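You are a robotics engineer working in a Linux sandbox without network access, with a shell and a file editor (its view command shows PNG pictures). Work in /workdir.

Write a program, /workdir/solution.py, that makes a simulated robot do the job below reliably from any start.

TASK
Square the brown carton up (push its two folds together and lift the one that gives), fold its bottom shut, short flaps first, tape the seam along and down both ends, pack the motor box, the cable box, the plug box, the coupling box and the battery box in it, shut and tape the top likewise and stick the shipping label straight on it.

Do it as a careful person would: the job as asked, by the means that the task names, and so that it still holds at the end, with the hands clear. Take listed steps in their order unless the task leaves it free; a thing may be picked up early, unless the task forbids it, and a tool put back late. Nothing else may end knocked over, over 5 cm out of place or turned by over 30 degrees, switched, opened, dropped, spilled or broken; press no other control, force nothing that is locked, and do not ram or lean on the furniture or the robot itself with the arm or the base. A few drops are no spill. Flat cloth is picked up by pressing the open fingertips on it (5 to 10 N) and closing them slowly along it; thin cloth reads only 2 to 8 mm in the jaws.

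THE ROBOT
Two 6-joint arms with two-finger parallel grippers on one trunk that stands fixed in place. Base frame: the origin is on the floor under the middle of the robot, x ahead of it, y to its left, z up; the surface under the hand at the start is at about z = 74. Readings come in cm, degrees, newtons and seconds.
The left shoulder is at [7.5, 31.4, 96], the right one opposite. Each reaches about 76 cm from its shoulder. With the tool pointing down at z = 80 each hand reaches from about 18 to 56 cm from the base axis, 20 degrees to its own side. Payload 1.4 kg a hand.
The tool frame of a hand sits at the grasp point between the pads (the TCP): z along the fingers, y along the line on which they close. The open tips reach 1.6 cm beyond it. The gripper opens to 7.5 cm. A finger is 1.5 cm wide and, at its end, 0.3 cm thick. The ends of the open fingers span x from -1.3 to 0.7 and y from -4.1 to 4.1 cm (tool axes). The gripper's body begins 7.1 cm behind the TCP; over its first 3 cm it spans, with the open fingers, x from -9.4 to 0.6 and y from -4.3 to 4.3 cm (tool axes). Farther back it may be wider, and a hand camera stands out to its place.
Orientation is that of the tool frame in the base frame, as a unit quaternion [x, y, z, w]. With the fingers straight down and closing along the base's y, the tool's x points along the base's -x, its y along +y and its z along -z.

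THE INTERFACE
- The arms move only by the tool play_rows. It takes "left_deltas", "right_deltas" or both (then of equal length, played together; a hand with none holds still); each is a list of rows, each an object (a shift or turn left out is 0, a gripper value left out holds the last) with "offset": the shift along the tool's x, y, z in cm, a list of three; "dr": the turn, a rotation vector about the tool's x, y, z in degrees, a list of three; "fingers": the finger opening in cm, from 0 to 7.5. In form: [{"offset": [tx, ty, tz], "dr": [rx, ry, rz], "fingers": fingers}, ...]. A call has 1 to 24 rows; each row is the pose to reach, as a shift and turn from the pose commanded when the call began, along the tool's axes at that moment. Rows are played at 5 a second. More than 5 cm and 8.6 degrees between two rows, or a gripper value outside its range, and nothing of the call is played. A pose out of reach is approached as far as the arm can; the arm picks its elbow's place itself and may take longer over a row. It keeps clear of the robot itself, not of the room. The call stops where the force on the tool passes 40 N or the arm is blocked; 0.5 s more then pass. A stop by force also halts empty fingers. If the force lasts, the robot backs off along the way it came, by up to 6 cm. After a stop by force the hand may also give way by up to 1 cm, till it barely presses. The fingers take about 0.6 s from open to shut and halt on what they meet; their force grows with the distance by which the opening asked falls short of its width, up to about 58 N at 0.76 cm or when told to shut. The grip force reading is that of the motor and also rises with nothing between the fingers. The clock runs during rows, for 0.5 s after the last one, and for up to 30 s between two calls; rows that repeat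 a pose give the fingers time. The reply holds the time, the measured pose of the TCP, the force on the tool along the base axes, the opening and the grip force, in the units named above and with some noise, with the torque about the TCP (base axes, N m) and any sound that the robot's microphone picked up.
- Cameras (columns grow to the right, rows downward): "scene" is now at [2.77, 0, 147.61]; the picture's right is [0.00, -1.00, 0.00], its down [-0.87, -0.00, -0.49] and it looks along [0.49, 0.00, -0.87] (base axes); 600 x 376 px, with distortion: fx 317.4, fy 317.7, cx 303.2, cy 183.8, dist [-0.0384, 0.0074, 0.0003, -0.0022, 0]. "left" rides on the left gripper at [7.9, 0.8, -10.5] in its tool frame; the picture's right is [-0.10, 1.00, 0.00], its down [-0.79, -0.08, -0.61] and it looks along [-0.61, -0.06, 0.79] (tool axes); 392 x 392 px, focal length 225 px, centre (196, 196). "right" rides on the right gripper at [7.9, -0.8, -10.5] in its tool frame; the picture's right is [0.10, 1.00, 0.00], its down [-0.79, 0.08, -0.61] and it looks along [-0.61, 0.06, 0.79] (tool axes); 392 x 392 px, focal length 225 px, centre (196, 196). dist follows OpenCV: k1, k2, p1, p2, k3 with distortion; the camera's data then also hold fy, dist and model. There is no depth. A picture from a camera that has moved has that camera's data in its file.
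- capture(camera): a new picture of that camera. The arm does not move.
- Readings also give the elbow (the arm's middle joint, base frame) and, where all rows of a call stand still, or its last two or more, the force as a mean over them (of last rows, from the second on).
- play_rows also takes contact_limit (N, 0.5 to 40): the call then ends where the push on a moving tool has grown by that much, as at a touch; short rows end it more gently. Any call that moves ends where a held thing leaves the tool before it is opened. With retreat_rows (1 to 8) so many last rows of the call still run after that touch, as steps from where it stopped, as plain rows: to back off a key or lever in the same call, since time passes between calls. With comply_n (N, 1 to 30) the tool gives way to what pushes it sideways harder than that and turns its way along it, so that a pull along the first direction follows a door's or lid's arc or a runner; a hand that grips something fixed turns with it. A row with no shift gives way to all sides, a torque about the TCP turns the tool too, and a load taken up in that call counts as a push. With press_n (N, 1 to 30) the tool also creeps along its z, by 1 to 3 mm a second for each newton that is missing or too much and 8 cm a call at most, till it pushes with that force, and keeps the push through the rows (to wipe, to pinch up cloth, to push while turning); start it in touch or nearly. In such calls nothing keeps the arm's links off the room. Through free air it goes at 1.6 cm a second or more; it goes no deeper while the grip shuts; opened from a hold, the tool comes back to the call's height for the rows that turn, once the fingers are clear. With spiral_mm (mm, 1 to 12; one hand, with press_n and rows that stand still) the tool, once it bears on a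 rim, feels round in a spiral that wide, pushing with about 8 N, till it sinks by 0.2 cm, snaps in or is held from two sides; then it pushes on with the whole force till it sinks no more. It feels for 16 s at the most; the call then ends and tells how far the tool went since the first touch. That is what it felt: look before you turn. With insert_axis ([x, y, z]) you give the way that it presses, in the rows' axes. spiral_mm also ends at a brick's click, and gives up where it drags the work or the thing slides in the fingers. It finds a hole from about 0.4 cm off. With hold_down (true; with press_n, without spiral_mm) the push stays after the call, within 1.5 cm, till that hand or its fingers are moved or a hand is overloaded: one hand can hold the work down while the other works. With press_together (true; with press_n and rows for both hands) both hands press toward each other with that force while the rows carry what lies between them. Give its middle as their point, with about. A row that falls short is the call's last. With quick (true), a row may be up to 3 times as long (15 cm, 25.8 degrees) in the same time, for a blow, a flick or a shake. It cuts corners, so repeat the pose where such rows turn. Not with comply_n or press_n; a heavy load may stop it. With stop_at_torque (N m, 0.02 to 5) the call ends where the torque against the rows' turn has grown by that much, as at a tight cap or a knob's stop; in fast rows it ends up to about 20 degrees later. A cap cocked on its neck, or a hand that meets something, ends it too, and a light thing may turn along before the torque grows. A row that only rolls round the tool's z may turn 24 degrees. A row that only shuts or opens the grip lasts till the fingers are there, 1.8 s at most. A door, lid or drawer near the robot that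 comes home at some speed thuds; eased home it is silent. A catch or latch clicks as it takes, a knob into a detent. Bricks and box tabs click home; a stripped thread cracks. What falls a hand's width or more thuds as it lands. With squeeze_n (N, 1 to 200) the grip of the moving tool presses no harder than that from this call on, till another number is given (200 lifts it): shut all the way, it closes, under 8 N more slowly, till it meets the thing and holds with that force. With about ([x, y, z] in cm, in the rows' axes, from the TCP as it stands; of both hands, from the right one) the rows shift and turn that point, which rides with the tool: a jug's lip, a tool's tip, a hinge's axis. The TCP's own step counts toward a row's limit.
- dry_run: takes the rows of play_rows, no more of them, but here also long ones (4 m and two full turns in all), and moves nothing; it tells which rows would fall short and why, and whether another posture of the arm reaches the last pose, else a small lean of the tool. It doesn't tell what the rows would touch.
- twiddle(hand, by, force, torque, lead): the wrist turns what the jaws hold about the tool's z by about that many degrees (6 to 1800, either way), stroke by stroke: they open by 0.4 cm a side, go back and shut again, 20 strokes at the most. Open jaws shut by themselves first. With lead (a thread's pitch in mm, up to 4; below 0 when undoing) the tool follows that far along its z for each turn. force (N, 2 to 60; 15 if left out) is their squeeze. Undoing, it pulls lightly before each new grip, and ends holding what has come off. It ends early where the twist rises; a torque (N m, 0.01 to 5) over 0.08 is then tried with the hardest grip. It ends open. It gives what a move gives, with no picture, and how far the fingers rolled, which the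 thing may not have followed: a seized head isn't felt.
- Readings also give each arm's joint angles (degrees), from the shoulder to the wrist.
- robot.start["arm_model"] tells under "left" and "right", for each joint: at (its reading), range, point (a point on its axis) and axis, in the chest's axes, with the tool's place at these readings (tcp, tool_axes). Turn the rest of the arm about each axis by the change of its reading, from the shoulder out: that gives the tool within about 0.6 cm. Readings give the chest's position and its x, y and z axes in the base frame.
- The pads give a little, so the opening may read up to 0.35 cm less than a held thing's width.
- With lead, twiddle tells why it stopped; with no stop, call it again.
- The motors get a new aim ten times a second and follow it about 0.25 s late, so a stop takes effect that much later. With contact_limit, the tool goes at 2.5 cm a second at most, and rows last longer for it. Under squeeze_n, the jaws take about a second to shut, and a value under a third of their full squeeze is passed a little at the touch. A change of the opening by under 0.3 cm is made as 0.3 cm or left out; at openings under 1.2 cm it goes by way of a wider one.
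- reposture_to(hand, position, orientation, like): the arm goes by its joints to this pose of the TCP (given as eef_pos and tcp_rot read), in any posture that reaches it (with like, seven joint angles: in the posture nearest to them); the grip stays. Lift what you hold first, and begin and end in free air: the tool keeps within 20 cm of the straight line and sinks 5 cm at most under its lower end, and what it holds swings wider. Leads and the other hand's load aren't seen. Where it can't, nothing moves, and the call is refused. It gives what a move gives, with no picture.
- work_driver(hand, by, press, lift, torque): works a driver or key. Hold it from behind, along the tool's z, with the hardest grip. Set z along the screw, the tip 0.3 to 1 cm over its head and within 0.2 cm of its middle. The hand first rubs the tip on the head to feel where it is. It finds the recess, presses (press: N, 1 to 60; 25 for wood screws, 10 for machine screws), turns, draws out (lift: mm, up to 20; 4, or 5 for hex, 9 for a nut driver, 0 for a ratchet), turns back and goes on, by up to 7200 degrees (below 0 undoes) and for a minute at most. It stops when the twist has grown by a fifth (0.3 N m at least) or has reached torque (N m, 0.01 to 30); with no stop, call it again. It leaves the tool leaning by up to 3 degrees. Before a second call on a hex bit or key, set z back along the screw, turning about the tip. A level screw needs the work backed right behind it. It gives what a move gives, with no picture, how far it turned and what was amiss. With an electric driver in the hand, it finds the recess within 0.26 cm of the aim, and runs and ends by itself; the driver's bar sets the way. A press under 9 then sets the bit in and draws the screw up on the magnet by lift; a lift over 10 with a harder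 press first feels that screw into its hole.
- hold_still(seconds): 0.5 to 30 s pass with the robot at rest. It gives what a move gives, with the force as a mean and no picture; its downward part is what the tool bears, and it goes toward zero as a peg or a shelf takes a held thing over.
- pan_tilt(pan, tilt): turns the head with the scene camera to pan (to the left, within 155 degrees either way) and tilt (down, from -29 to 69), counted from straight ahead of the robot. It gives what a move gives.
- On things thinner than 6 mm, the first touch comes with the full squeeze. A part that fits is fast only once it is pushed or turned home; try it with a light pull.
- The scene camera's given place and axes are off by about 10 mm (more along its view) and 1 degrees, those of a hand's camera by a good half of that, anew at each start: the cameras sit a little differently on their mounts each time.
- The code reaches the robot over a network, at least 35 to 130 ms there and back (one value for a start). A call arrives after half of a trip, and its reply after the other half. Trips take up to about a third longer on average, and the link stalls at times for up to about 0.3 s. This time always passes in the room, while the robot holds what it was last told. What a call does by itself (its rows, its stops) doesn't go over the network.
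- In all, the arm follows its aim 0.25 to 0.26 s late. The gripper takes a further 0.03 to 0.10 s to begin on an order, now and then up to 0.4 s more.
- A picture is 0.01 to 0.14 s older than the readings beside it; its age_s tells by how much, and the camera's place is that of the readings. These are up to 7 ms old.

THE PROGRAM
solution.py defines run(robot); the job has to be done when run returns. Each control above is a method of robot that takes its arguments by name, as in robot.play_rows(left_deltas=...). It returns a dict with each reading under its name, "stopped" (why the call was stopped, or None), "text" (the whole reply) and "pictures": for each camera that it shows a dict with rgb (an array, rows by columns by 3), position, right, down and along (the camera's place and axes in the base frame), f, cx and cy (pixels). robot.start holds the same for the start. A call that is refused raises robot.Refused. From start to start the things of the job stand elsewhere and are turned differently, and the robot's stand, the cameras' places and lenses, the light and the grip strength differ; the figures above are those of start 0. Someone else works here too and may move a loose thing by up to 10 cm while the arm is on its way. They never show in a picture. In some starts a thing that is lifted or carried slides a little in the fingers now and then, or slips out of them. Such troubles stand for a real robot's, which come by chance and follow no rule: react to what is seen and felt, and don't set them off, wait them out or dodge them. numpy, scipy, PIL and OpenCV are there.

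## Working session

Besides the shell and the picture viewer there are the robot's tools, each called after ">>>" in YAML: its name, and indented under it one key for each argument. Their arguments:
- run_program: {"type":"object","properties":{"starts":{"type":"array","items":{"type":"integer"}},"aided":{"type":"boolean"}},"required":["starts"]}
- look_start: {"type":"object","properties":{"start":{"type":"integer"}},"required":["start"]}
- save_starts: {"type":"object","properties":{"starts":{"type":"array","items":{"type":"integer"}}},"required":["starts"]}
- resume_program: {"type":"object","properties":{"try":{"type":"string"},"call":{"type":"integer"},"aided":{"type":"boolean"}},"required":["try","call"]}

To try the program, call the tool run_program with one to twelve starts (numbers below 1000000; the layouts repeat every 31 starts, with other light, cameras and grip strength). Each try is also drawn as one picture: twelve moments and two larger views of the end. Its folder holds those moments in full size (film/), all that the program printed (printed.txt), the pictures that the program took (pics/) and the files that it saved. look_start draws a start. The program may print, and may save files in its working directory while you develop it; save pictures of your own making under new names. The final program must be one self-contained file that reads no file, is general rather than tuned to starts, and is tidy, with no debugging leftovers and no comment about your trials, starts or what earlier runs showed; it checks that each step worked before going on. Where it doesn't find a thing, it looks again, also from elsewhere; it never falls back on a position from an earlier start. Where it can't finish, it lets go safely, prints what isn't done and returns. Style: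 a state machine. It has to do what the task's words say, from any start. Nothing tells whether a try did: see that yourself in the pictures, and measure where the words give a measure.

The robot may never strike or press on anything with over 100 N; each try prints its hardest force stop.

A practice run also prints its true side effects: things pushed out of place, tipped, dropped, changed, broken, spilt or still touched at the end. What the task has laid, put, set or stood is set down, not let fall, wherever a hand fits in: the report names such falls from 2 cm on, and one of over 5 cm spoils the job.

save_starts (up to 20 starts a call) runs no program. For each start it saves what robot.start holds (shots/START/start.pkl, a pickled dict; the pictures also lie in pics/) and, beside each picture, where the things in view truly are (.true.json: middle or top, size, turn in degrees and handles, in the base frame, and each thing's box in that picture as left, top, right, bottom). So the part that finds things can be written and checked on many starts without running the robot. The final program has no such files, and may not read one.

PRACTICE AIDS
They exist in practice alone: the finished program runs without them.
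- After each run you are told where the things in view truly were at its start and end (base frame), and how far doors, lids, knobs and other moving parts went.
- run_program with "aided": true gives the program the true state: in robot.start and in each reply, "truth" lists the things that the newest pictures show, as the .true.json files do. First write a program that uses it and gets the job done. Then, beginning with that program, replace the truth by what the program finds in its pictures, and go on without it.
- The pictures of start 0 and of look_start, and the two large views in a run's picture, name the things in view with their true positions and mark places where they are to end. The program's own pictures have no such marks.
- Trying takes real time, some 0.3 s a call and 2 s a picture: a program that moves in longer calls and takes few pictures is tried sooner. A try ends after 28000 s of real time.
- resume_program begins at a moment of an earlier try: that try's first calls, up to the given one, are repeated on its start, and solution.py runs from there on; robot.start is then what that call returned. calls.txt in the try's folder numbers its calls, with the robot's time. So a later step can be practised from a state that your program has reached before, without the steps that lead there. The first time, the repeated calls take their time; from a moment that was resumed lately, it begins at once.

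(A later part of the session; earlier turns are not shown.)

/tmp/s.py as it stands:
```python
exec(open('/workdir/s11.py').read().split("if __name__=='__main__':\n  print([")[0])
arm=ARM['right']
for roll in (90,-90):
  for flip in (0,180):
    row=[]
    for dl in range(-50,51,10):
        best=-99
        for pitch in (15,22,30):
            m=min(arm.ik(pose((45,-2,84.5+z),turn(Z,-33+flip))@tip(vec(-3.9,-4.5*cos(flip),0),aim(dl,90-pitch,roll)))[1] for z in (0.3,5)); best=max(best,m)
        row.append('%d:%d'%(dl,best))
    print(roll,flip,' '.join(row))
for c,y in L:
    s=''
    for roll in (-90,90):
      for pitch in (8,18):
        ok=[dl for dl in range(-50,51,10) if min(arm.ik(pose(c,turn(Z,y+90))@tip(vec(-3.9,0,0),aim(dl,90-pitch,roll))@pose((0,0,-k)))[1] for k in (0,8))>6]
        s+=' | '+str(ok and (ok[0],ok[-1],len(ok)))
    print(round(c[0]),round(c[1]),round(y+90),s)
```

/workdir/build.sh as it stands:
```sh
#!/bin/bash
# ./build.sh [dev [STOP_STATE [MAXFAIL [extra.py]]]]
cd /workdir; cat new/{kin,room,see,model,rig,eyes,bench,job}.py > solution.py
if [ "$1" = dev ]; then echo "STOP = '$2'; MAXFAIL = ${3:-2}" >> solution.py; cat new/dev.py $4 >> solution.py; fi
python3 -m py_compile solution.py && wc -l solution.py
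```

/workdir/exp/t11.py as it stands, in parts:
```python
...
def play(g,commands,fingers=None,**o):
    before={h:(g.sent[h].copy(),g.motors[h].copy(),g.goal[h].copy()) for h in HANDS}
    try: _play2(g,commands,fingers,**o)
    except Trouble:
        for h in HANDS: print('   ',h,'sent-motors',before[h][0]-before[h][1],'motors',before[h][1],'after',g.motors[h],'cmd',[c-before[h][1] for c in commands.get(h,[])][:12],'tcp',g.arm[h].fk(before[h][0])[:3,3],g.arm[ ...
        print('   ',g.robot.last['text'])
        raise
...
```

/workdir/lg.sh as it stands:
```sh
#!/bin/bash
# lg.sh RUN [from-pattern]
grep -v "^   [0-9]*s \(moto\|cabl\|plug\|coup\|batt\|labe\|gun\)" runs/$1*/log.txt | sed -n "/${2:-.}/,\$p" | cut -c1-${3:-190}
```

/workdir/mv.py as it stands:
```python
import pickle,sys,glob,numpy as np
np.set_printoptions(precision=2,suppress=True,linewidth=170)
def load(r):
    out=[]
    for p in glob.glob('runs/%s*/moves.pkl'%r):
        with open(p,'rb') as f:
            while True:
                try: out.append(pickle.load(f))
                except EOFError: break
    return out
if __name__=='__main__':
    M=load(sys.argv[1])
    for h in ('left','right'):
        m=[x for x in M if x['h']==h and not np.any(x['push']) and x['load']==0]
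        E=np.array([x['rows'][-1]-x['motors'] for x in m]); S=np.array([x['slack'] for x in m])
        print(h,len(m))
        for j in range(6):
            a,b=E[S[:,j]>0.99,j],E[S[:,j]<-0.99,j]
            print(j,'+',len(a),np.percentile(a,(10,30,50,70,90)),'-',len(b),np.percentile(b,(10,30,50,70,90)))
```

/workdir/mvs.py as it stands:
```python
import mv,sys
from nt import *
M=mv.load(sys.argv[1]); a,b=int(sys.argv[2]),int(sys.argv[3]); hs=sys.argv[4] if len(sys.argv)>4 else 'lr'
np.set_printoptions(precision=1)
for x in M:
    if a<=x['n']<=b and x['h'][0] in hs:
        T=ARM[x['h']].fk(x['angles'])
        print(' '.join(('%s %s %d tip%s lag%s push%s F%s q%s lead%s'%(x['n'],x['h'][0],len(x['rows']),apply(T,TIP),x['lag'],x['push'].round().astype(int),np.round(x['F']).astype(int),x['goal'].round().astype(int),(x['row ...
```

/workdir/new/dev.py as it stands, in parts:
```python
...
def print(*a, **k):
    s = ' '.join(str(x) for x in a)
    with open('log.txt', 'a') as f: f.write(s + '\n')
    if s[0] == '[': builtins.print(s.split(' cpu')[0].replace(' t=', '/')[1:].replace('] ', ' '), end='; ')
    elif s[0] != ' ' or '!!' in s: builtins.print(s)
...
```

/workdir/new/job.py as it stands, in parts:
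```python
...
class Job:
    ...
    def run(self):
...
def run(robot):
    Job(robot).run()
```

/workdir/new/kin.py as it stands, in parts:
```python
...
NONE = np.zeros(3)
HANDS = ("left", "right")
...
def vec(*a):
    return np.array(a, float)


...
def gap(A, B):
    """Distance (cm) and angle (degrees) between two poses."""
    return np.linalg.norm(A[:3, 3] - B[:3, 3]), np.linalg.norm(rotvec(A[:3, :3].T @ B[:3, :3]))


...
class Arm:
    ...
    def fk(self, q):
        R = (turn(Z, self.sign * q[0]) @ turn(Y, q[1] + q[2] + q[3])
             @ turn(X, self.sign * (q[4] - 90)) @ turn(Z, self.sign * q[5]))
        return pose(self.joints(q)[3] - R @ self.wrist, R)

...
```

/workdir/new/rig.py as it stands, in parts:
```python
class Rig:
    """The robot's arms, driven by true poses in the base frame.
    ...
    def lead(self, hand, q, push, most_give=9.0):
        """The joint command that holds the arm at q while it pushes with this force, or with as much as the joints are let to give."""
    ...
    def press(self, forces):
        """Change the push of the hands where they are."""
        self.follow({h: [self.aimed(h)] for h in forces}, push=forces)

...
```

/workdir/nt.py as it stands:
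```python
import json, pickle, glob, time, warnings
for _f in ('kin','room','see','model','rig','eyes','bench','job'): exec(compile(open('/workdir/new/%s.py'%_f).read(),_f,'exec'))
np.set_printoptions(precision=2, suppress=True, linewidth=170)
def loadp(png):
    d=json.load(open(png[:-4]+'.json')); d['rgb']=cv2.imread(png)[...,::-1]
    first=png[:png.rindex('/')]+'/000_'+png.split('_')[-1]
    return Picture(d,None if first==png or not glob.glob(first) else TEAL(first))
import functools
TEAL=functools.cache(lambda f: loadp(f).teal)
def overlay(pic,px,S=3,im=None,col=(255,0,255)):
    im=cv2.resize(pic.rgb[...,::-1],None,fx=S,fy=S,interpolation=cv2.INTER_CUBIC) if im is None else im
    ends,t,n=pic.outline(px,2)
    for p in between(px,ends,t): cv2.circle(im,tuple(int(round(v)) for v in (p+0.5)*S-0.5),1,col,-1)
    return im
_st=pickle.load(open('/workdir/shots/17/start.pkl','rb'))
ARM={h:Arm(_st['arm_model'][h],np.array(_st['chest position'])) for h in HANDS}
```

```bash
cd /workdir; cat > exp/t12.py <<'E'
_settle=Rig.settle
def settle(g,*hands):
    if hands!=('right',) or not g.push['left'].any(): return _settle(g,*hands)
    rng=np.random.default_rng(0); goal=dict(g.goal); push=g.push['left']
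    for i in range(70):
        if i==35: g.press({'left':NONE}); push=NONE; print('    left released')
        g.slack['right']=vec(1,-1,-1,*rng.choice((-1,1),3)) if i%2 else vec(1,-1,*rng.choice((-1,1),4)); g.trim['right']=vec(0,-0.5,-0.3*rng.random(),0,0,0)
        c=g.lead('right',goal['right'],NONE); m=g.motors['right'].copy(); s=g.sent['right'].copy(); A=g.arm['right']; why=''
        try: g.play({'right':[c]*2})
        except Trouble as e: why=str(e)[20:70]
        print('   ',g.robot.n,'lead',c-m,'%.1f %.1f'%gap(A.fk(c),A.fk(m)),'step %.1f %.1f'%gap(A.fk(c),A.fk(s)),'moved %.2f'%gap(A.fk(m),A.fk(g.motors['right']))[0],why)
        if why:
            g.sent['left']=g.motors['left']
            g.run({h:[goal[h]]*4 for h in HANDS},{'left':[push]*4,'right':[NONE]*4})
    raise SystemExit
Rig.settle=settle
E
./build.sh dev turn_upright 1 exp/t12.py
```

```text
2138 solution.py
```

>>> resume_program:
  try: "138_start78"
  call: 263

```text
start 78: the program ran to its end; ended at 660 s after 120 calls; force stops 0; side effects: pk carton back bottom is still touched; pk carton front bottom is still touched; pk gun is still touched; picture: runs/140_start78/film.png
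truly, at the start (base frame, cm): motor box middle [31.0, 13.9, 76.1], turned -120.0 degrees; brown carton inside top [37.2, -7.0, 82.8], turned -87.0 degrees; cable box middle [55.3, 35.9, 75.8], turned -81.0 degrees; plug box middle [68.0, 14.2, 75.6], turned -25.0 degrees; coupling box middle [38.8, 26.5, 76.0], turned 49.0 degrees; battery box middle [71.6, 4.3, 75.3], turned 24.0 degrees; shipping label middle [74.2, -45.5, 81.5], turned -98.0 degrees; brown carton front bottom flap middle [32.3, -7.2, 74.2], turned to 0.0 degrees (shut 90.0, open 0.0); brown carton left bottom flap middle [32.5, -3.7, 74.9], turned to 0.0 degrees (shut 90.0, open 0.0); brown carton back bottom flap middle [33.1, -24.2, 75.2], turned to 0.0 degrees (shut 90.0, open 0.0); brown carton left wall middle [41.5, -3.3, 74.9], turned to 2.0 degrees (shut 90.0, open 0.0); brown carton back wall middle [42.4, -23.8, 75.2], turned to 178.0 degrees (shut 90.0, open 0.0); brown carton front top flap middle [51.0, -6.4, 74.2], turned to 0.0 degrees (shut 90.0, open 0.0); brown carton left top flap middle [50.5, -2.9, 74.9], turned to 0.0 degrees (shut 90.0, open 0.0); brown carton back top flap middle [51.8, -23.3, 75.2], turned to 0.0 degrees (shut 90.0, open 0.0); red tape gun middle [48.3, -42.4, 76.9], turned 14.0 degrees
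truly, at the end (base frame, cm): brown carton middle [41.0, -10.3, 87.6], turned -33.0 degrees; motor box middle [37.8, 39.8, 76.1], turned -163.0 degrees; coupling box middle [35.7, 29.3, 76.0], turned 89.0 degrees; shipping label middle [74.2, -45.5, 81.5], turned -98.0 degrees; brown carton left bottom flap middle [39.1, 1.3, 92.2], turned to 91.9 degrees (shut 90.0, open 0.0); red tape gun middle [61.5, -12.4, 103.4], turned -9.0 degrees; brown carton left wall middle [35.5, 3.7, 87.6], turned to 90.2 degrees (shut 90.0, open 0.0); brown carton front bottom flap middle [43.3, -6.7, 93.5], turned to 78.8 degrees (shut 90.0, open 0.0); brown carton back bottom flap middle [48.1, 0.8, 93.6], turned to 78.2 degrees (shut 90.0, open 0.0); brown carton back wall middle [50.4, 4.3, 87.6], turned to 89.8 degrees (shut 90.0, open 0.0); brown carton right bottom flap middle [52.3, -7.3, 92.3], turned to 89.6 degrees (shut 90.0, open 0.0); brown carton left top flap middle [35.5, 3.7, 78.7], turned to 0.0 degrees (shut 90.0, open 0.0); brown carton front top flap middle [41.1, -10.2, 78.3], turned to 1.5 degrees (shut 90.0, open 0.0); carton leaflet middle [88.2, -14.8, 87.3], turned -85.0 degrees
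truly, parts that move: brown carton front bottom flap turns from 90 (shut) to 0 (open) degrees: 0 at the start, 0 to 90.3 on the way, 78.8 at the end; brown carton left bottom flap turns from 90 (shut) to 0 (open) degrees: 0 at the start, 0 to 92 on the way, 91.9 at the end; brown carton back bottom flap turns from 90 (shut) to 0 (open) degrees: 0 at the start, 0 to 89.1 on the way, 78.2 at the end; brown carton left wall turns from 90 (shut) to 0 (open) degrees: 2 at the start, 2 to 90.6 on the way, 90.2 at the end; brown carton back wall turns from 90 (shut) to 0 (open) degrees: 178 at the start, 89.4 to 178 on the way, 89.8 at the end; brown carton front top flap turns from 90 (shut) to 0 (open) degrees: 0 at the start, 0 to 1.8 on the way, 1.5 at the end; brown carton left top flap turns from 90 (shut) to 0 (open) degrees: 0 at the start, 0 to 0 on the way, 0 at the end; brown carton back top flap turns from 90 (shut) to 0 (open) degrees: 0 at the start, 0 to 1.6 on the way, 0.6 at the end

   !! call 323 stopped: stopped in row 3 (right hand): the arm was blocked; the commanded pose is now the measured one
   !! call 325 stopped: stopped in row 3 (right hand): the arm was blocked; the commanded pose is now the measured one
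   !! call 327 stopped: stopped in row 3 (right hand): the arm was blocked; the commanded pose is now the measured one
   !! call 329 stopped: stopped in row 3 (right hand): the arm was blocked; the commanded pose is now the measured one
   !! call 332 stopped: stopped in row 3 (right hand): the arm was blocked; the commanded pose is now the measured one
   !! call 337 stopped: stopped in row 2 (right hand): the arm was blocked; the commanded pose is now the measured one
   !! call 339 stopped: stopped in row 2 (right hand): the arm was blocked; the commanded pose is now the measured one
   !! call 341 stopped: stopped in row 3 (right hand): the arm was blocked; the commanded pose is now the measured one
   !! call 344 stopped: stopped in row 2 (right hand): the arm was blocked; the commanded pose is now the measured one
   !! call 346 stopped: stopped in row 3 (right hand): the arm was blocked; the commanded pose is now the measured one
   !! call 348 stopped: stopped in row 3 (right hand): the arm was blocked; the commanded pose is now the measured one
   !! call 350 stopped: stopped in row 3 (right hand): the arm was blocked; the commanded pose is now the measured one
   !! call 352 stopped: stopped in row 3 (right hand): the arm was blocked; the commanded pose is now the measured one
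   !! call 355 stopped: stopped in row 3 (right hand): the arm was blocked; the commanded pose is now the measured one
   !! call 358 stopped: stopped in row 2 (right hand): the arm was blocked; the commanded pose is now the measured one
   !! call 363 stopped: stopped in row 2 (right hand): the arm was blocked; the commanded pose is now the measured one
   !! call 368 stopped: stopped in row 2 (right hand): the arm was blocked; the commanded pose is now the measured one
   !! call 370 stopped: stopped in row 3 (right hand): the arm was blocked; the commanded pose is now the measured one
   !! call 372 stopped: stopped in row 2 (right hand): the arm was blocked; the commanded pose is now the measured one
   !! call 375 stopped: stopped in row 2 (right hand): the arm was blocked; the commanded pose is now the measured one
   !! call 380 stopped: stopped in row 2 (right hand): the arm was blocked; the commanded pose is now the measured one
```

```bash
cd /workdir; grep -E "lead|released" runs/140_start78/log.txt | cut -c1-150
```

```text
    281 lead [ 0.5 -4.1 -0.2 -1.3  0.5 -0.9] 4.4 6.3 step 1.1 3.7 moved 0.65 
    282 lead [ 0.5 -4.1 -3.6 -6.5 -2.1 -1. ] 8.7 15.2 step 3.8 7.4 moved 0.22  (stopped in row 2 (right hand): the arm was block
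    284 lead [ 0.7 -4.1  0.2  0.1  0.3  0.1] 3.8 3.7 step 1.4 1.6 moved 0.45 
    285 lead [ 0.4 -4.  -3.  -0.6  0.2  0. ] 6.2 7.6 step 2.3 3.0 moved 0.16 
    286 lead [ 0.4 -3.9  0.4 -4.7 -2.1  0. ] 5.0 8.6 step 1.2 2.4 moved 0.24 
    287 lead [ 0.4 -3.9 -3.2  0.6  0.3 -0.1] 5.9 6.6 step 1.2 2.4 moved 1.56  (stopped in row 2 (right hand): the arm was block
    289 lead [ 0.6 -4.  -3.2 -3.1 -0.1 -1.3] 7.2 11.3 step 5.7 6.8 moved 0.63  (stopped in row 3 (right hand): the arm was block
    291 lead [ 0.5 -4.  -2.6 -6.3 -1.9 -1.9] 7.8 14.5 step 6.8 12.0 moved 0.35  (stopped in row 3 (right hand): the arm was block
    293 lead [ 0.6 -3.9 -3.1 -2.4  0.3  0.6] 6.7 9.0 step 5.7 5.9 moved 0.67  (stopped in row 3 (right hand): the arm was block
    295 lead [ 0.6 -4.2 -3.3  0.3 -2.  -1.4] 6.6 8.7 step 5.2 3.3 moved 1.46 
    296 lead [ 0.3 -2.9  0.2 -4.3  0.5  0.6] 3.9 6.6 step 1.4 2.8 moved 0.21 
    297 lead [ 0.2 -3.  -2.9  0.8  0.2 -2.2] 4.8 6.8 step 0.9 1.5 moved 0.45 
    298 lead [ 0.2 -2.9  0.  -0.7  0.   0.4] 3.0 3.3 step 2.3 4.6 moved 0.82 
    299 lead [ 0.2 -2.9 -4.1 -4.6 -2.4 -0.4] 7.4 12.2 step 3.8 7.3 moved 0.18  (stopped in row 2 (right hand): the arm was block
    301 lead [ 0.6 -4.   0.5 -2.2 -2.4  0.8] 4.5 5.9 step 3.4 3.6 moved 0.60 
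    302 lead [ 0.2 -3.7 -3.  -2.2  0.2  0.3] 6.4 8.7 step 2.3 3.8 moved 0.47  (stopped in row 2 (right hand): the arm was block
    304 lead [ 0.6 -4.1 -0.4 -4.2 -1.6  0.2] 5.6 8.8 step 3.1 1.6 moved 0.51 
    305 lead [ 0.3 -3.9 -3.2 -0.5  0.8 -2. ] 6.2 9.2 step 1.3 2.9 moved 0.21 
    306 lead [ 0.2 -3.6 -3.1 -4.8  0.5 -1.7] 7.3 12.8 step 1.4 3.8 moved 0.41  (stopped in row 2 (right hand): the arm was block
    308 lead [ 0.6 -4.4 -3.1 -4.2 -2.5 -1.5] 8.0 13.3 step 6.9 9.8 moved 1.17  (stopped in row 3 (right hand): the arm was block
    310 lead [ 0.6 -4.2 -0.3 -4.1  0.3 -1.3] 5.5 9.6 step 4.1 5.9 moved 0.82 
    311 lead [ 0.2 -3.5 -3.7  1.3 -2.3  0.8] 5.9 5.9 step 1.4 3.7 moved 0.47 
    312 lead [ 0.2 -3.2 -3.7 -0.2 -2.   0.2] 6.0 7.3 step 0.0 0.1 moved 0.26 
    313 lead [ 0.2 -3.2 -3.2 -4.4  0.4 -1.8] 6.9 12.2 step 1.7 6.0 moved 0.62  (stopped in row 2 (right hand): the arm was block
    315 lead [ 0.6 -4.4  0.7 -6.1  0.2  0.6] 5.5 9.4 step 3.2 4.4 moved 0.85 
    316 lead [ 0.2 -3.8 -3.1  0.1 -2.2  0.2] 6.1 7.1 step 1.5 2.5 moved 0.24 
    317 lead [ 0.2 -3.7  0.2 -4.6 -1.9 -2.1] 4.9 10.0 step 1.1 2.6 moved 0.24 
    318 lead [ 0.2 -3.5 -3.3  0.5 -1.7 -1.6] 5.8 7.8 step 1.1 0.8 moved 0.14 
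    319 lead [ 0.2 -3.5 -2.7 -1.   0.6  0.9] 5.5 6.6 step 0.6 3.1 moved 0.07 
    320 lead [ 0.2 -3.5 -2.6 -1.1  0.1 -2.1] 5.6 8.8 step 0.2 2.0 moved 0.09 
    321 lead [ 0.2 -3.5 -2.7 -4.8  0.  -1.6] 6.9 12.2 step 1.4 3.9 moved 0.81  (stopped in row 2 (right hand): the arm was block
    323 lead [ 0.5 -4.3 -2.9 -3.5  0.1 -0.2] 7.4 10.9 step 6.5 7.4 moved 0.67  (stopped in row 3 (right hand): the arm was block
    325 lead [ 0.5 -4.1 -3.  -5.6 -2.2  0.9] 8.0 12.4 step 7.7 10.0 moved 0.86  (stopped in row 3 (right hand): the arm was block
    327 lead [ 0.7 -4.  -3.  -2.8  0.2  0.9] 6.8 9.2 step 6.2 6.1 moved 0.48  (stopped in row 3 (right hand): the arm was block
    329 lead [ 0.6 -4.4 -2.9 -4.   0.7  0.7] 7.5 10.8 step 6.1 6.0 moved 0.65  (stopped in row 3 (right hand): the arm was block
    left released
    332 lead [ 0.6 -4.2 -3.1 -2.1 -0.1  0.8] 6.9 8.9 step 6.1 4.9 moved 0.65  (stopped in row 3 (right hand): the arm was block
    334 lead [ 0.6 -3.9 -3.   0.5 -2.  -1.2] 6.0 7.8 step 5.0 3.1 moved 0.53 
    335 lead [ 0.3 -3.5 -2.6 -0.9  0.4 -1.2] 5.5 7.9 step 0.7 2.4 moved 0.11 
    336 lead [ 0.3 -3.4  0.2 -4.9  0.2  1. ] 4.5 7.4 step 0.9 1.5 moved 0.12 
    337 lead [ 0.3 -3.3 -3.3 -3.6 -0.1 -1.8] 6.8 11.5 step 2.3 4.5 moved 1.08  (stopped in row 2 (right hand): the arm was block
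    339 lead [ 0.6 -4.1 -3.3 -2.4  0.1 -1.3] 7.0 10.8 step 4.2 4.6 moved 0.73  (stopped in row 2 (right hand): the arm was block
    341 lead [ 0.6 -4.2 -3.2 -3.3 -1.9 -2.1] 7.6 12.6 step 6.1 8.5 moved 0.71  (stopped in row 3 (right hand): the arm was block
    343 lead [ 0.6 -4.2 -0.3 -2.5  0.  -1.7] 5.0 8.4 step 3.6 4.9 moved 0.70 
    344 lead [ 0.3 -3.6 -2.9 -6.5 -0.1 -1.2] 7.7 13.9 step 3.5 6.6 moved 0.24  (stopped in row 2 (right hand): the arm was block
    346 lead [ 0.6 -4.1 -3.4 -5.8  0.   0. ] 8.3 13.3 step 5.7 8.9 moved 0.82  (stopped in row 3 (right hand): the arm was block
    348 lead [ 0.6 -4.  -3.4 -2.  -2.3 -1.1] 7.1 10.7 step 5.3 5.9 moved 0.73  (stopped in row 3 (right hand): the arm was block
    350 lead [ 0.6 -3.9 -3.2 -3.8 -2.3 -1.9] 7.5 12.7 step 5.7 7.9 moved 1.00  (stopped in row 3 (right hand): the arm was block
    352 lead [ 0.6 -4.5 -3.3 -5.8  0.   1. ] 8.5 12.9 step 6.8 8.7 moved 1.74  (stopped in row 3 (right hand): the arm was block
    354 lead [ 0.6 -4.5 -0.3 -1.8 -2.2  0.6] 5.3 6.7 step 3.7 2.7 moved 0.84 
    355 lead [ 0.3 -3.4 -3.8 -5.8 -2.  -1.6] 8.0 14.4 step 3.7 8.5 moved 0.48  (stopped in row 3 (right hand): the arm was block
    357 lead [ 0.6 -4.4 -0.3 -2.7  0.1  0.2] 5.1 7.2 step 3.9 4.0 moved 0.98 
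    358 lead [ 0.3 -3.5 -3.1 -6.7 -2.3  0.1] 7.8 13.5 step 3.7 7.2 moved 0.39  (stopped in row 2 (right hand): the arm was block
    360 lead [ 0.6 -4.4 -0.6 -6.3  0.4 -1.4] 6.5 12.3 step 4.2 6.6 moved 1.74 
    361 lead [ 0.3 -3.7 -3.  -0.  -2.2  0.9] 5.9 6.5 step 1.4 3.7 moved 0.44 
    362 lead [ 0.3 -3.6 -0.  -1.1  0.6 -1.7] 3.7 6.1 step 2.4 3.1 moved 0.49 
    363 lead [ 0.2 -3.5 -3.6 -5.2 -2.2 -1.4] 7.8 13.6 step 3.7 7.2 moved 0.16  (stopped in row 2 (right hand): the arm was block
    365 lead [ 0.6 -4.3 -0.5 -4.9  0.3  0.6] 5.9 9.3 step 4.0 4.4 moved 1.19 
    366 lead [ 0.2 -3.7 -3.4  1.3 -2.3 -1.9] 5.8 7.7 step 1.2 2.8 moved 0.41 
    367 lead [ 0.2 -3.5 -0.6 -3.7 -1.8 -1.2] 5.0 9.0 step 1.0 1.0 moved 0.39 
    368 lead [ 0.2 -3.5 -3.9 -2.2 -1.7  0.9] 7.0 9.1 step 2.3 2.0 moved 1.06  (stopped in row 2 (right hand): the arm was block
    370 lead [ 0.6 -3.6 -3.6 -5.4  0.  -1.4] 7.9 13.7 step 5.5 8.3 moved 0.40  (stopped in row 3 (right hand): the arm was block
    372 lead [ 0.6 -3.9 -3.4 -2.4  0.4 -1.4] 6.9 10.8 step 4.5 6.2 moved 0.51  (stopped in row 2 (right hand): the arm was block
    374 lead [ 0.6 -3.9 -0.3 -0.6  0.8 -0.1] 4.0 4.8 step 1.9 2.2 moved 0.40 
    375 lead [ 0.3 -3.6 -3.3 -5.5 -1.6 -0.1] 7.6 12.6 step 3.8 7.3 moved 0.24  (stopped in row 2 (right hand): the arm was block
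    377 lead [ 0.7 -4.2 -3.3 -0.8  0.2  0.7] 6.7 7.8 step 5.1 2.6 moved 1.08 
    378 lead [ 0.3 -4.  -1.6 -1.8  0.2 -0.1] 5.5 7.5 step 0.2 0.2 moved 0.04 
    379 lead [ 0.3 -4.   1.3 -1.9 -2.1 -2.1] 3.7 6.8 step 2.1 3.0 moved 0.66 
    380 lead [ 0.3 -3.7 -2.8 -1.9  0.3 -1.5] 6.1 9.5 step 2.3 3.7 moved 0.86  (stopped in row 2 (right hand): the arm was block
    382 lead [ 0.6 -4.1 -0.3  0.3  0.3  0.6] 4.1 3.7 step 3.0 1.5 moved 0.47 
    383 lead [ 0.3 -3.7 -3.3 -0.7 -2.2 -0.3] 6.3 8.3 step 2.4 3.8 moved 0.26 
```

```bash
cd /workdir; cat > a_.py <<'E'
import mv
from nt import *
np.set_printoptions(precision=1)
out=[]
for d in sorted(glob.glob('runs/13[3-8]_*')):
    run=d[5:]
    if run in('138_start67','138_start78') or not glob.glob(d+'/moves.pkl'): continue
    M=mv.load(run); last={}
    for x in M:
        A=ARM[x['h']]; h=x['h']
        if h in last and x['load'][0]>3:
            dist=gap(A.fk(x['rows'][-1]),A.fk(x['motors'])); moved=gap(A.fk(x['motors']),A.fk(last[h]))[0]
            out.append((round(dist[0],1),round(dist[1]),round(moved,2),len(x['rows']),run,x['n'],h,x['rows'][-1]-x['motors'],x['push'],A.fk(x['rows'][-1])[:3,3]-A.fk(x['motors'])[:3,3]))
        last[h]=x['motors']
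out.sort(key=lambda r:-r[0])
for r in out[:40]: print(*r)
E
python3 a_.py; ./lg.sh 136_start43 " pack" 150 | sed -n '/batt/,+6p' | head -20; python3 mvs.py 136_start43 452 461 l
```

```text
   445H batt(60 34 4)e(-0.1 -0.0 -0.5 -1) q0.88
   452 held battery [0.5 0.  0.1] [ 0.5 -3.2 -1.8] q0.86
[462 t=845] top_short cpu52
   464s carton [ 41   0 -34  91   1  -1   1   0]  q0.90
[475 t=875] top_long cpu54
   477s carton [ 42   0 -34  91   0  69   1  69]  q0.91
[500 t=925] tape_top cpu56
453 l 15 tip[46.6 -8.3 82.1] lag[0.1 0. -0.2] push[0 0 0] F[-6 6 0] q[38 44 85 13 77 14] lead[0 1 -1 -2 1 1]
454 l 4 tip[47.8 -9.2 80.6] lag[1.3 -0.9 2.1] push[0 0 0] F[-2 2 6] q[38 48 87 7 77 14] lead[0 3 2 0 0 1]
455 l 2 tip[48. -9.4 80.5] lag[1.5 -1. 2. ] push[0 0 0] F[0 1 9] q[38 48 87 7 77 14] lead[0 3 2 3 -2 -1]
456 l 2 tip[48. -9.4 80.5] lag[1.5 -1.1 1.9] push[0 0 0] F[-1 1 12] q[38 48 87 7 77 14] lead[0 4 3 6 -2 -1]
457 l 2 tip[47.9 -9.3 80.3] lag[1.4 -1. 1.7] push[0 0 0] F[1 1 11] q[38 48 87 7 77 14] lead[0 5 4 8 -3 -1]
458 l 3 tip[48.3 -9.6 80.1] lag[1.8 -1.3 2.7] push[0 0 0] F[-2 2 14] q[38 50 87 5 77 14] lead[0 5 3 4 -2 -1]
459 l 1 tip[46.6 -8.4 76.8] lag[0.2 -0.1 -0.5] push[0 0 -1] F[-1 3 9] q[38 50 87 5 77 14] lead[0 3 2 4 -2 -1]
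460 l 3 tip[46. -8.1 75.9] lag[-0.4 0.2 -1.4] push[0 0 -1] F[2 0 6] q[38 50 87 5 77 14] lead[0 2 2 3 -1 0]
461 l 16 tip[46.5 -6.4 99.2] lag[0.4 -0.1 0.1] push[0 0 0] F[-8 4 -4] q[37 34 63 46 76 12] lead[0 1 -2 2 -1 -1]Traceback (most recent call last):
  File "/workdir/a_.py", line 11, in <module>
    if h in last and x['load'][0]>3:
                     ~~~~~~~~~^^^
TypeError: 'float' object is not subscriptable
```

```bash
cd /workdir; sed -i "s/x\['load'\]\[0\]>3/x['load']>3/; s/out\[:40\]/out[:30]/" a_.py; python3 a_.py
```

```text
8.0 13 0.66 2 133_start34 347 right [ 0.5 -4.1 -2.8 -5.8 -1.5 -0. ] [0. 0. 0.] [-0.4  0.7  7.9]
7.9 14 0.86 2 133_start34 593 right [ 0.2 -3.8 -3.  -5.9  0.  -1.2] [0. 0. 0.] [1.2 0.4 7.8]
7.7 14 57.76 33 136_start38 253 right [ 0.5 -4.3 -2.  -5.8 -1.5 -2. ] [0. 0. 0.] [-0.7  0.7  7.7]
7.1 11 0.48 2 136_start35 614 right [ 0.4 -4.1 -2.7 -2.7 -2.2 -1.4] [0. 0. 0.] [-0.1  0.7  7. ]
7.1 13 3.8 9 136_start39 259 right [ 2.8 -3.4 -1.7  4.9 -7.4  9.2] [-6.   3.7  0.7] [-5.1  3.6  3.5]
7.1 13 4.27 9 138_start62 299 right [ 2.9 -3.3 -2.1  5.1 -6.7  9.9] [-5.7  4.   0.7] [-4.9  3.8  3.5]
7.1 12 3.97 9 138_start63 236 right [ 2.7 -3.7 -1.8  4.4 -6.9  9.5] [-5.6  4.2  0.7] [-4.8  3.6  3.7]
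7.0 12 4.66 9 133_start47 305 right [ 2.7 -3.8 -1.6  4.5 -6.9  9.2] [-5.7  4.   0.7] [-4.9  3.5  3.6]
7.0 10 0.16 2 136_start35 342 right [ 0.3 -3.7 -3.3 -2.8 -0.  -0.1] [0. 0. 0.] [-0.2  0.2  7. ]
7.0 12 1.17 2 136_start35 621 right [ 0.3 -3.  -3.2 -4.6 -2.2 -1.2] [0. 0. 0.] [0.6 0.8 6.9]
7.0 10 0.22 2 136_start38 263 right [ 0.3 -3.8 -2.9 -3.3 -0.1  0.2] [0. 0. 0.] [-0.3  0.3  6.9]
6.9 12 4.41 9 133_start33 297 right [ 2.6 -3.3 -1.8  4.4 -7.2  8.9] [-5.9  3.8  0.7] [-4.8  3.5  3.5]
6.9 13 4.37 9 136_start40 264 right [ 2.7 -3.7 -1.5  4.8 -7.   9.2] [-5.9  3.8  0.7] [-5.   3.5  3.3]
6.9 14 4.01 9 138_start63 504 right [ 2.7 -3.8 -0.7  5.1 -7.5  9.9] [-5.8  3.9  0.7] [-4.9  3.7  3.2]
6.7 9 0.16 2 133_start34 594 right [ 0.2 -3.8 -3.  -2.7  0.   0.2] [0. 0. 0.] [0.7 0.4 6.7]
6.7 13 4.42 9 133_start49 269 right [ 2.6 -3.6 -0.8  3.8 -6.9  9.5] [-5.8  3.9  0.7] [-4.9  3.4  3.1]
6.7 10 2.44 3 138_start63 500 right [ 0.4 -4.1 -2.8 -2.1  0.7 -1.9] [0. 0. 0.] [0.9 0.3 6.7]
6.7 10 0.34 2 138_start63 501 right [ 0.3 -4.  -2.4 -3.1 -0.1 -1.4] [0. 0. 0.] [0.8 0.4 6.7]
6.7 13 4.01 9 138_start63 559 right [ 2.8 -3.5 -1.   4.2 -7.6  9.5] [-5.8  3.8  0.7] [-4.5  3.8  3.2]
6.6 11 0.39 2 133_start33 549 right [-0.4 -3.8 -2.7 -2.8 -2.  -1.7] [0. 0. 0.] [ 0.5 -0.1  6.6]
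6.6 13 3.81 9 133_start34 348 right [ 2.8 -2.6 -1.6  5.2 -6.9  9.4] [-5.9  3.7  0.7] [-4.9  3.6  2.6]
6.6 13 3.84 9 133_start48 230 right [ 2.6 -2.5 -3.   5.9 -6.6  9.3] [-5.8  3.9  0.7] [-4.6  3.4  3.2]
6.6 13 3.62 9 136_start35 622 right [ 2.2 -3.8 -0.4  4.6 -7.3  9.5] [-5.9  3.7  0.7] [-4.7  3.3  3.2]
6.6 13 4.07 9 136_start43 535 right [ 2.7 -3.6 -1.4  4.7 -7.2  9.3] [-5.8  3.9  0.7] [-4.4  3.7  3.3]
6.5 10 0.42 2 133_start34 586 right [-0.7 -4.  -2.2 -2.9 -1.7 -1.5] [0. 0. 0.] [ 0.4 -0.3  6.5]
6.5 13 4.34 9 133_start34 595 right [ 2.7 -3.3 -1.5  4.8 -6.8  9.5] [-5.8  3.9  0.7] [-4.3  3.7  3.2]
6.5 13 4.55 9 136_start38 264 right [ 2.6 -2.9 -1.6  4.5 -6.8  9.5] [-5.8  4.   0.7] [-4.6  3.5  2.9]
6.5 13 4.12 9 138_start62 622 right [ 2.9 -3.2 -1.4  4.2 -6.9  9.5] [-5.7  4.   0.7] [-4.2  3.9  3.1]
6.5 14 4.21 9 138_start65 273 right [ 2.9 -2.3 -1.5  4.7 -7.1  9.4] [-6.   3.7  0.7] [-4.8  3.7  2.3]
6.5 13 4.04 9 138_start68 523 right [ 2.7 -3.4 -1.5  5.  -7.1  9.3] [-5.9  3.7  0.7] [-4.3  3.6  3.2]
```

```bash
cd /workdir && wc -l new/*.py && cat new/rig.py
```

```text
   155 new/bench.py
   138 new/dev.py
   224 new/eyes.py
   761 new/job.py
   203 new/kin.py
    80 new/model.py
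   255 new/rig.py
   125 new/room.py
   180 new/see.py
  2121 total


class Rig:
    """The robot's arms, driven by true poses in the base frame.

    The joints are soft, so each command leads its goal by what friction, the load and the wanted push will take."""
    STIFFNESS = np.radians([80, 80, 80, 10, 10, 10])
    FRICTION, DRAG = vec(0.47, 0.33, 0.42, 0.9, 0.9, 0.9), vec(0.14, 0.14, 0.15, 0.6, 0.6, 0.6)
    SAG = vec(0, 0.08, 0.3, 0, 0, 0)
    FLEX, PLAY = vec(0, 0.08, 0.1, 0.35, 0.35, 0.3), vec(0.15, 0.1, 0.03, 0.08, 0.12, 0.05)
    ZEROED = vec(0, 17, 80, 82, 90, 0)
    PARKED = vec(-50, 0, 110, 60, 90, 0)

    def __init__(self, robot):
        self.robot = robot
        chest = np.array(robot.start["chest position"], float)
        self.ideal, self.arm = ({h: Arm(robot.start["arm_model"][h], chest) for h in HANDS} for _ in range(2))
        self.room = Room(self.arm)
        self.bias, self.slack, self.trim = ({h: np.zeros(6) for h in HANDS} for _ in range(3))
        self.push = {h: NONE for h in HANDS}
        self.point = {h: TIP for h in HANDS}
        self.load = {h: (0.0, NONE) for h in HANDS}
        self.motors, self.angles, self.now, self.opening = {}, {}, {}, {}
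        self.read(robot.start)
        self.goal, self.sent = dict(self.angles), dict(self.motors)
        self.unsure = set(HANDS)

    def read(self, reply):
        for h in HANDS:
            if h + "_joint angles" in reply:
                self.motors[h] = np.array(reply[h + "_joint angles"], float)[Arm.USED] + self.bias[h]
                self.angles[h] = self.motors[h] + self.give(h, self.motors[h])
                self.now[h] = self.arm[h].fk(self.angles[h])
                self.opening[h] = reply[h + "_opening"]
        return reply

    def shift(self, hand, bias):
        """Where the arm's foot lies for these errors of its joints, given that the tool is read right in the posture of its zeroing."""
        return (self.ideal[hand].fk(self.ZEROED) - self.ideal[hand].fk(self.ZEROED + bias))[:3, 3]

    def correct(self, hand, bias, shift):
        """From now on take the joints to lie this far from their readings, and the arm's foot this far from its model's."""
        arm, change = self.arm[hand], bias - self.bias[hand]
        arm.lo, arm.hi, arm.base = arm.lo + change, arm.hi + change, self.ideal[hand].base + shift
        for angles in (self.bias, self.motors, self.angles, self.goal, self.sent):
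            angles[hand] = angles[hand] + change
        self.now[hand] = arm.fk(self.angles[hand])

    def aimed(self, hand):
        return self.arm[hand].fk(self.goal[hand])

    def lag(self, hand):
        """How far the hand's working point is from its goal."""
        return apply(self.now[hand], self.point[hand]) - apply(self.aimed(hand), self.point[hand])

    def carry(self, hand, balls=(), weight=0.0, centre=NONE, point=TIP):
        """Take note of what the hand holds, in the tool's axes; by default, nothing."""
        self.room.held[hand] = np.reshape(balls, (-1, 4))
        self.load[hand], self.point[hand] = (weight, centre), point

    def burden(self, hand, q):
        """The joint torques that bear the load."""
        arm, (weight, centre) = self.arm[hand], self.load[hand]
        return arm.torques(q, apply(arm.fk(q), centre), weight * Z)

    def weight(self, hand, q):
        """The joint torques that bear the arm itself and the load."""
        arm = self.arm[hand]
        own = arm.torques(q, apply(arm.fk(q), (-2, 0, -11)), 7.5 * Z) + arm.torques(q, arm.joints(q)[1:3].mean(0), 18 * Z) * (0, 1, 1, 0, 0, 0)
        return own + self.burden(hand, q)

    def give(self, hand, q):
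        """How far the links lie from the motors' angles: they bend under the weight and trail by their play."""
        return -self.FLEX * self.weight(hand, q) - self.PLAY * self.slack[hand]

    def lead(self, hand, q, push, most_give=9.0):
        """The joint command that holds the arm at q while it pushes with this force, or with as much as the joints are let to give."""
        arm = self.arm[hand]
        torque = arm.torques(q, apply(arm.fk(q), self.point[hand]), push)
        torque /= max(1, np.abs(torque / self.STIFFNESS).max() / most_give)
        friction = (self.FRICTION + self.DRAG * np.abs(torque + self.weight(hand, q))) * self.slack[hand]
        ahead = (torque + self.burden(hand, q)) / self.STIFFNESS + friction - self.SAG - self.give(hand, q) + self.trim[hand]
        q = np.clip(q + ahead, arm.lo + 0.5, arm.hi - 0.5)
        straight = max(0, 4 - arm.bend + self.bias[hand][2] - q[2])
        return q + straight * vec(0, -0.5, 1, -0.5, 0, 0)

    def play(self, commands, fingers=None, **options):
        """Send joint commands as rows, with rows put between where a step is too long."""
        def told(h, q):
            return self.ideal[h].fk(q - self.bias[h])
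        rows = {h: [self.sent[h]] for h in commands}
        for ends in zip(*commands.values()):
            steps = [gap(told(h, rows[h][-1]), told(h, q)) for h, q in zip(commands, ends)]
            n = max(1, math.ceil(max(max(d / 4.6, a / 8.0) for d, a in steps)))
            for h, q in zip(commands, ends):
                rows[h] += list(np.linspace(rows[h][-1], q, n + 1)[1:])
        for i in range(1, len(next(iter(rows.values()))), 24):
            deltas = {}
            for h, path in rows.items():
                steps = [inv(told(h, self.sent[h])) @ told(h, q) for q in path[i:i + 24]]
                grip = {"fingers": float(min(fingers[h], 7.5))} if fingers and h in fingers else {}
                deltas[h + "_deltas"] = [dict(grip, offset=D[:3, 3].tolist(), dr=rotvec(D[:3, :3]).tolist()) for D in steps]
            try:
                reply = self.read(self.robot.play_rows(**deltas, **options))
                why = reply["stopped"] or next(("%s: %s" % item for item in reply.items() if "out of reach" in item[0]), None)
            except self.robot.Refused as refusal:
                why = str(refusal)
            for h, path in rows.items():
                self.sent[h] = path[i:i + 24][-1]
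                if why:
                    self.sent[h], self.goal[h] = self.motors[h], self.angles[h]
                    self.slack[h], self.trim[h], self.push[h] = np.zeros(6), np.zeros(6), NONE
                    self.unsure.add(h)
            if why:
                raise Trouble("a move was cut short (%s)" % why)

    def run(self, angles, pushes=None, fingers=None, most_give=9.0):
        """Lead the arms through these joint angles, one row each."""
        commands = {h: [] for h in angles}
        for h, path in angles.items():
            for i, q in enumerate(path):
                self.slack[h] = np.clip(self.slack[h] + (q - self.goal[h]) / 0.25, -1, 1)
                self.trim[h] = self.trim[h] * np.exp(-np.abs(q - self.goal[h]) / 3)
                self.goal[h], self.push[h] = q, pushes[h][i] if pushes else NONE
                commands[h].append(self.lead(h, q, self.push[h], most_give))
        self.play(commands, fingers)

    def solve(self, hand, T):
        q, margin = self.arm[hand].ik(T)
        if margin < -4:
            raise Trouble("the %s hand cannot reach %s" % (hand, T[:3, 3].round()))
        return q

    def follow(self, paths, step=1.5, deg=5.0, push=None, fingers=None, **options):
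        """Go straight through way poses, the hands in time with each other. push gives a force for all poses or for each."""
        angles, pushes = {h: [] for h in paths}, {h: [] for h in paths}
        last = {h: (self.aimed(h), self.push[h]) for h in paths}
        for i in range(len(next(iter(paths.values())))):
            ends = {h: (paths[h][i], np.broadcast_to(push[h], (len(paths[h]), 3))[i] if push else NONE) for h in paths}
            sizes = [(*gap(last[h][0], ends[h][0]), np.linalg.norm(ends[h][1] - last[h][1])) for h in paths]
            n = max(1, math.ceil(max(max(d / step, a / deg, f / 3) for d, a, f in sizes) - 1e-6))
            for h, t in itertools.product(paths, np.arange(1, n + 1) / n):
                angles[h].append(self.solve(h, blend(last[h][0], ends[h][0], t)))
                pushes[h].append(last[h][1] * (1 - t) + ends[h][1] * t)
            last = ends
        self.run(angles, pushes, fingers, **options)

    def press(self, forces):
        """Change the push of the hands where they are."""
        self.follow({h: [self.aimed(h)] for h in forces}, push=forces)

    def gauge(self, hand, opening, skip=(), alone=True):
        other = OTHER[hand]
        return self.room.gauge(hand, opening, None if alone else self.room.balls(other, self.goal[other], self.opening[other]), skip)

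    def rate(self, hand, poses, opening=0.0, skip=()):
        """How well the arm can take these poses: 24 when far from its joints' limits and 2 cm clear of things, below 0 if it cannot."""
        Q = []
        margin = 20
        for T in poses:
            q, spare = self.arm[hand].ik(T)
            Q.append(q)
            margin = min(margin, spare)
            if margin < 0:
                return margin - 100
        gaps = self.gauge(hand, opening, skip)(np.array(Q))
        clear = 10 * min(gaps[:, 2:].min(), gaps[..., 1:].min(), 2)
        return min(margin, clear) * (1 + max(margin, clear) / 100)

    def travel(self, goals, fingers=None):
        """Bring the hands to these poses or joint angles by clear ways, together where they keep apart."""
        goals = {h: g if g.ndim == 1 else self.solve(h, g) for h, g in goals.items()}
        rows = {}
        for h, q in goals.items():
            gaps = self.gauge(h, max(self.opening[h], (fingers or {}).get(h, 0)), alone=len(goals) == 2)
            rows[h] = self.pace(h, self.room.way(h, self.goal[h], q, gaps))
        if len(rows) == 2:
            n = max(len(r) for r in rows.values())
            rows = {h: np.vstack([r] + [r[-1]] * (n - len(r))) for h, r in rows.items()}
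            apart = self.apart(rows["left"], rows["right"])
            if apart.min() < min(4, apart[0] - 0.5, apart[-1] - 0.5):
                for h in HANDS if self.apart(rows["left"][0], goals["right"]).min() < 4 else HANDS[::-1]:
                    self.travel({h: goals[h]}, fingers)
                return
        self.run(rows, fingers=fingers)

    def apart(self, left, right, opening=7.5):
        """The gap between the arms, for each pair of their sets of angles."""
        left, right = np.broadcast_arrays(left, right)
        return self.room.gauge("left", opening, self.room.balls("right", right, opening))(left)[..., -1].min(1)

    def pace(self, hand, corners):
        """Rows along a way that start and stop gently."""
        Q = np.vstack([corners[0]] + [self.room.line(a, b, 1.0)[1:] for a, b in zip(corners, corners[1:])])
        _, tcp, R = self.arm[hand].frames(Q)
        turned = np.degrees(Rot.from_matrix(R[:-1].transpose(0, 2, 1) @ R[1:]).magnitude())
        along = np.append(0, np.cumsum(np.maximum(np.linalg.norm(np.diff(tcp, axis=0), axis=1) / 3.8, turned / 6.5) + 1e-6))
        n = math.ceil(along[-1]) + 2
        speed = np.minimum(np.minimum(np.arange(n) + 1, n - np.arange(n)) / 3, 1)
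        return np.column_stack([np.interp(np.cumsum(speed) / speed.sum() * along[-1], along, q) for q in Q.T])

    def settle(self, *hands):
        """In free air, take out what is left between the goal and the pose reached."""
        for _ in range(3):
            commands = {}
            for h in (h for h in hands if np.linalg.norm(self.lag(h)) > 0.25):
                error = self.goal[h] - self.angles[h]
                behind, past = error * self.slack[h] >= 0, (error * self.slack[h] < 0) & (np.abs(error) > 0.3)
                self.trim[h] = self.trim[h] + (0.8 * behind - 0.3 * past) * error
                self.slack[h] = np.where(past, -np.sign(self.slack[h]), self.slack[h])
                commands[h] = [self.lead(h, self.goal[h], self.push[h])] * 2
            if commands:
                self.play(commands)

    def reach(self, goals, fingers=None):
        self.travel(goals, fingers)
        self.settle(*goals)

    def grip(self, hand, opening, rows=3, **options):
        """The arm is told to move by a hair: told to stand still as it lets go, the robot would drop the command's lead."""
        self.play({hand: [self.sent[hand] + 0.02] * rows}, {hand: opening}, **options)

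    def wait(self, seconds):
        self.read(self.robot.hold_still(seconds=seconds))

    def park(self, *hands):
        """Put the arms aside, out of the head's view. There a command that has got out of step is set anew."""
        goals = {h: self.PARKED for h in hands or HANDS if np.abs(self.goal[h] - self.PARKED).max() > 1}
        if goals:
            self.travel(goals)
        for h in self.unsure.intersection(hands or HANDS):
            q = self.sent[h] - self.bias[h]
            T = self.ideal[h].fk(q)
            self.read(self.robot.reposture_to(hand=h, position=T[:3, 3].tolist(), orientation=Rot.from_matrix(T[:3, :3]).as_quat().tolist(),
                                              like=np.insert(q, 2, 0).tolist()))
            self.unsure.remove(h)

    def back_off(self, hand):
        """Stop pushing and move up and away from whatever the hand is near, and most of all from the robot itself."""
        gaps = self.gauge(hand, self.opening[hand], alone=False)
        self.goal[hand] = self.angles[hand]
        steps = [2 * unit(d) for d in itertools.product((-1, 0, 1), (-1, 0, 1), (0, 1)) if any(d)]
        path = [self.now[hand]]
        for _ in range(10):
            poses = [pose(step) @ path[-1] for step in steps]
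            Q, margins = zip(*(self.arm[hand].ik(T) for T in poses))
            crowding = np.maximum(3 - gaps(np.array(Q)), 0).max(1)
            crowding = crowding.sum(1) + 3 * crowding[:, [1, 2, -2, -1]].sum(1)
            best = int(np.argmin(crowding - 0.3 * np.array(steps)[:, 2] + 100 * (np.array(margins) < 0)))
            if margins[best] < 0 or not crowding.any():
                break
            path.append(poses[best])
            if not crowding[best]:
                break
        self.follow({hand: path})
```

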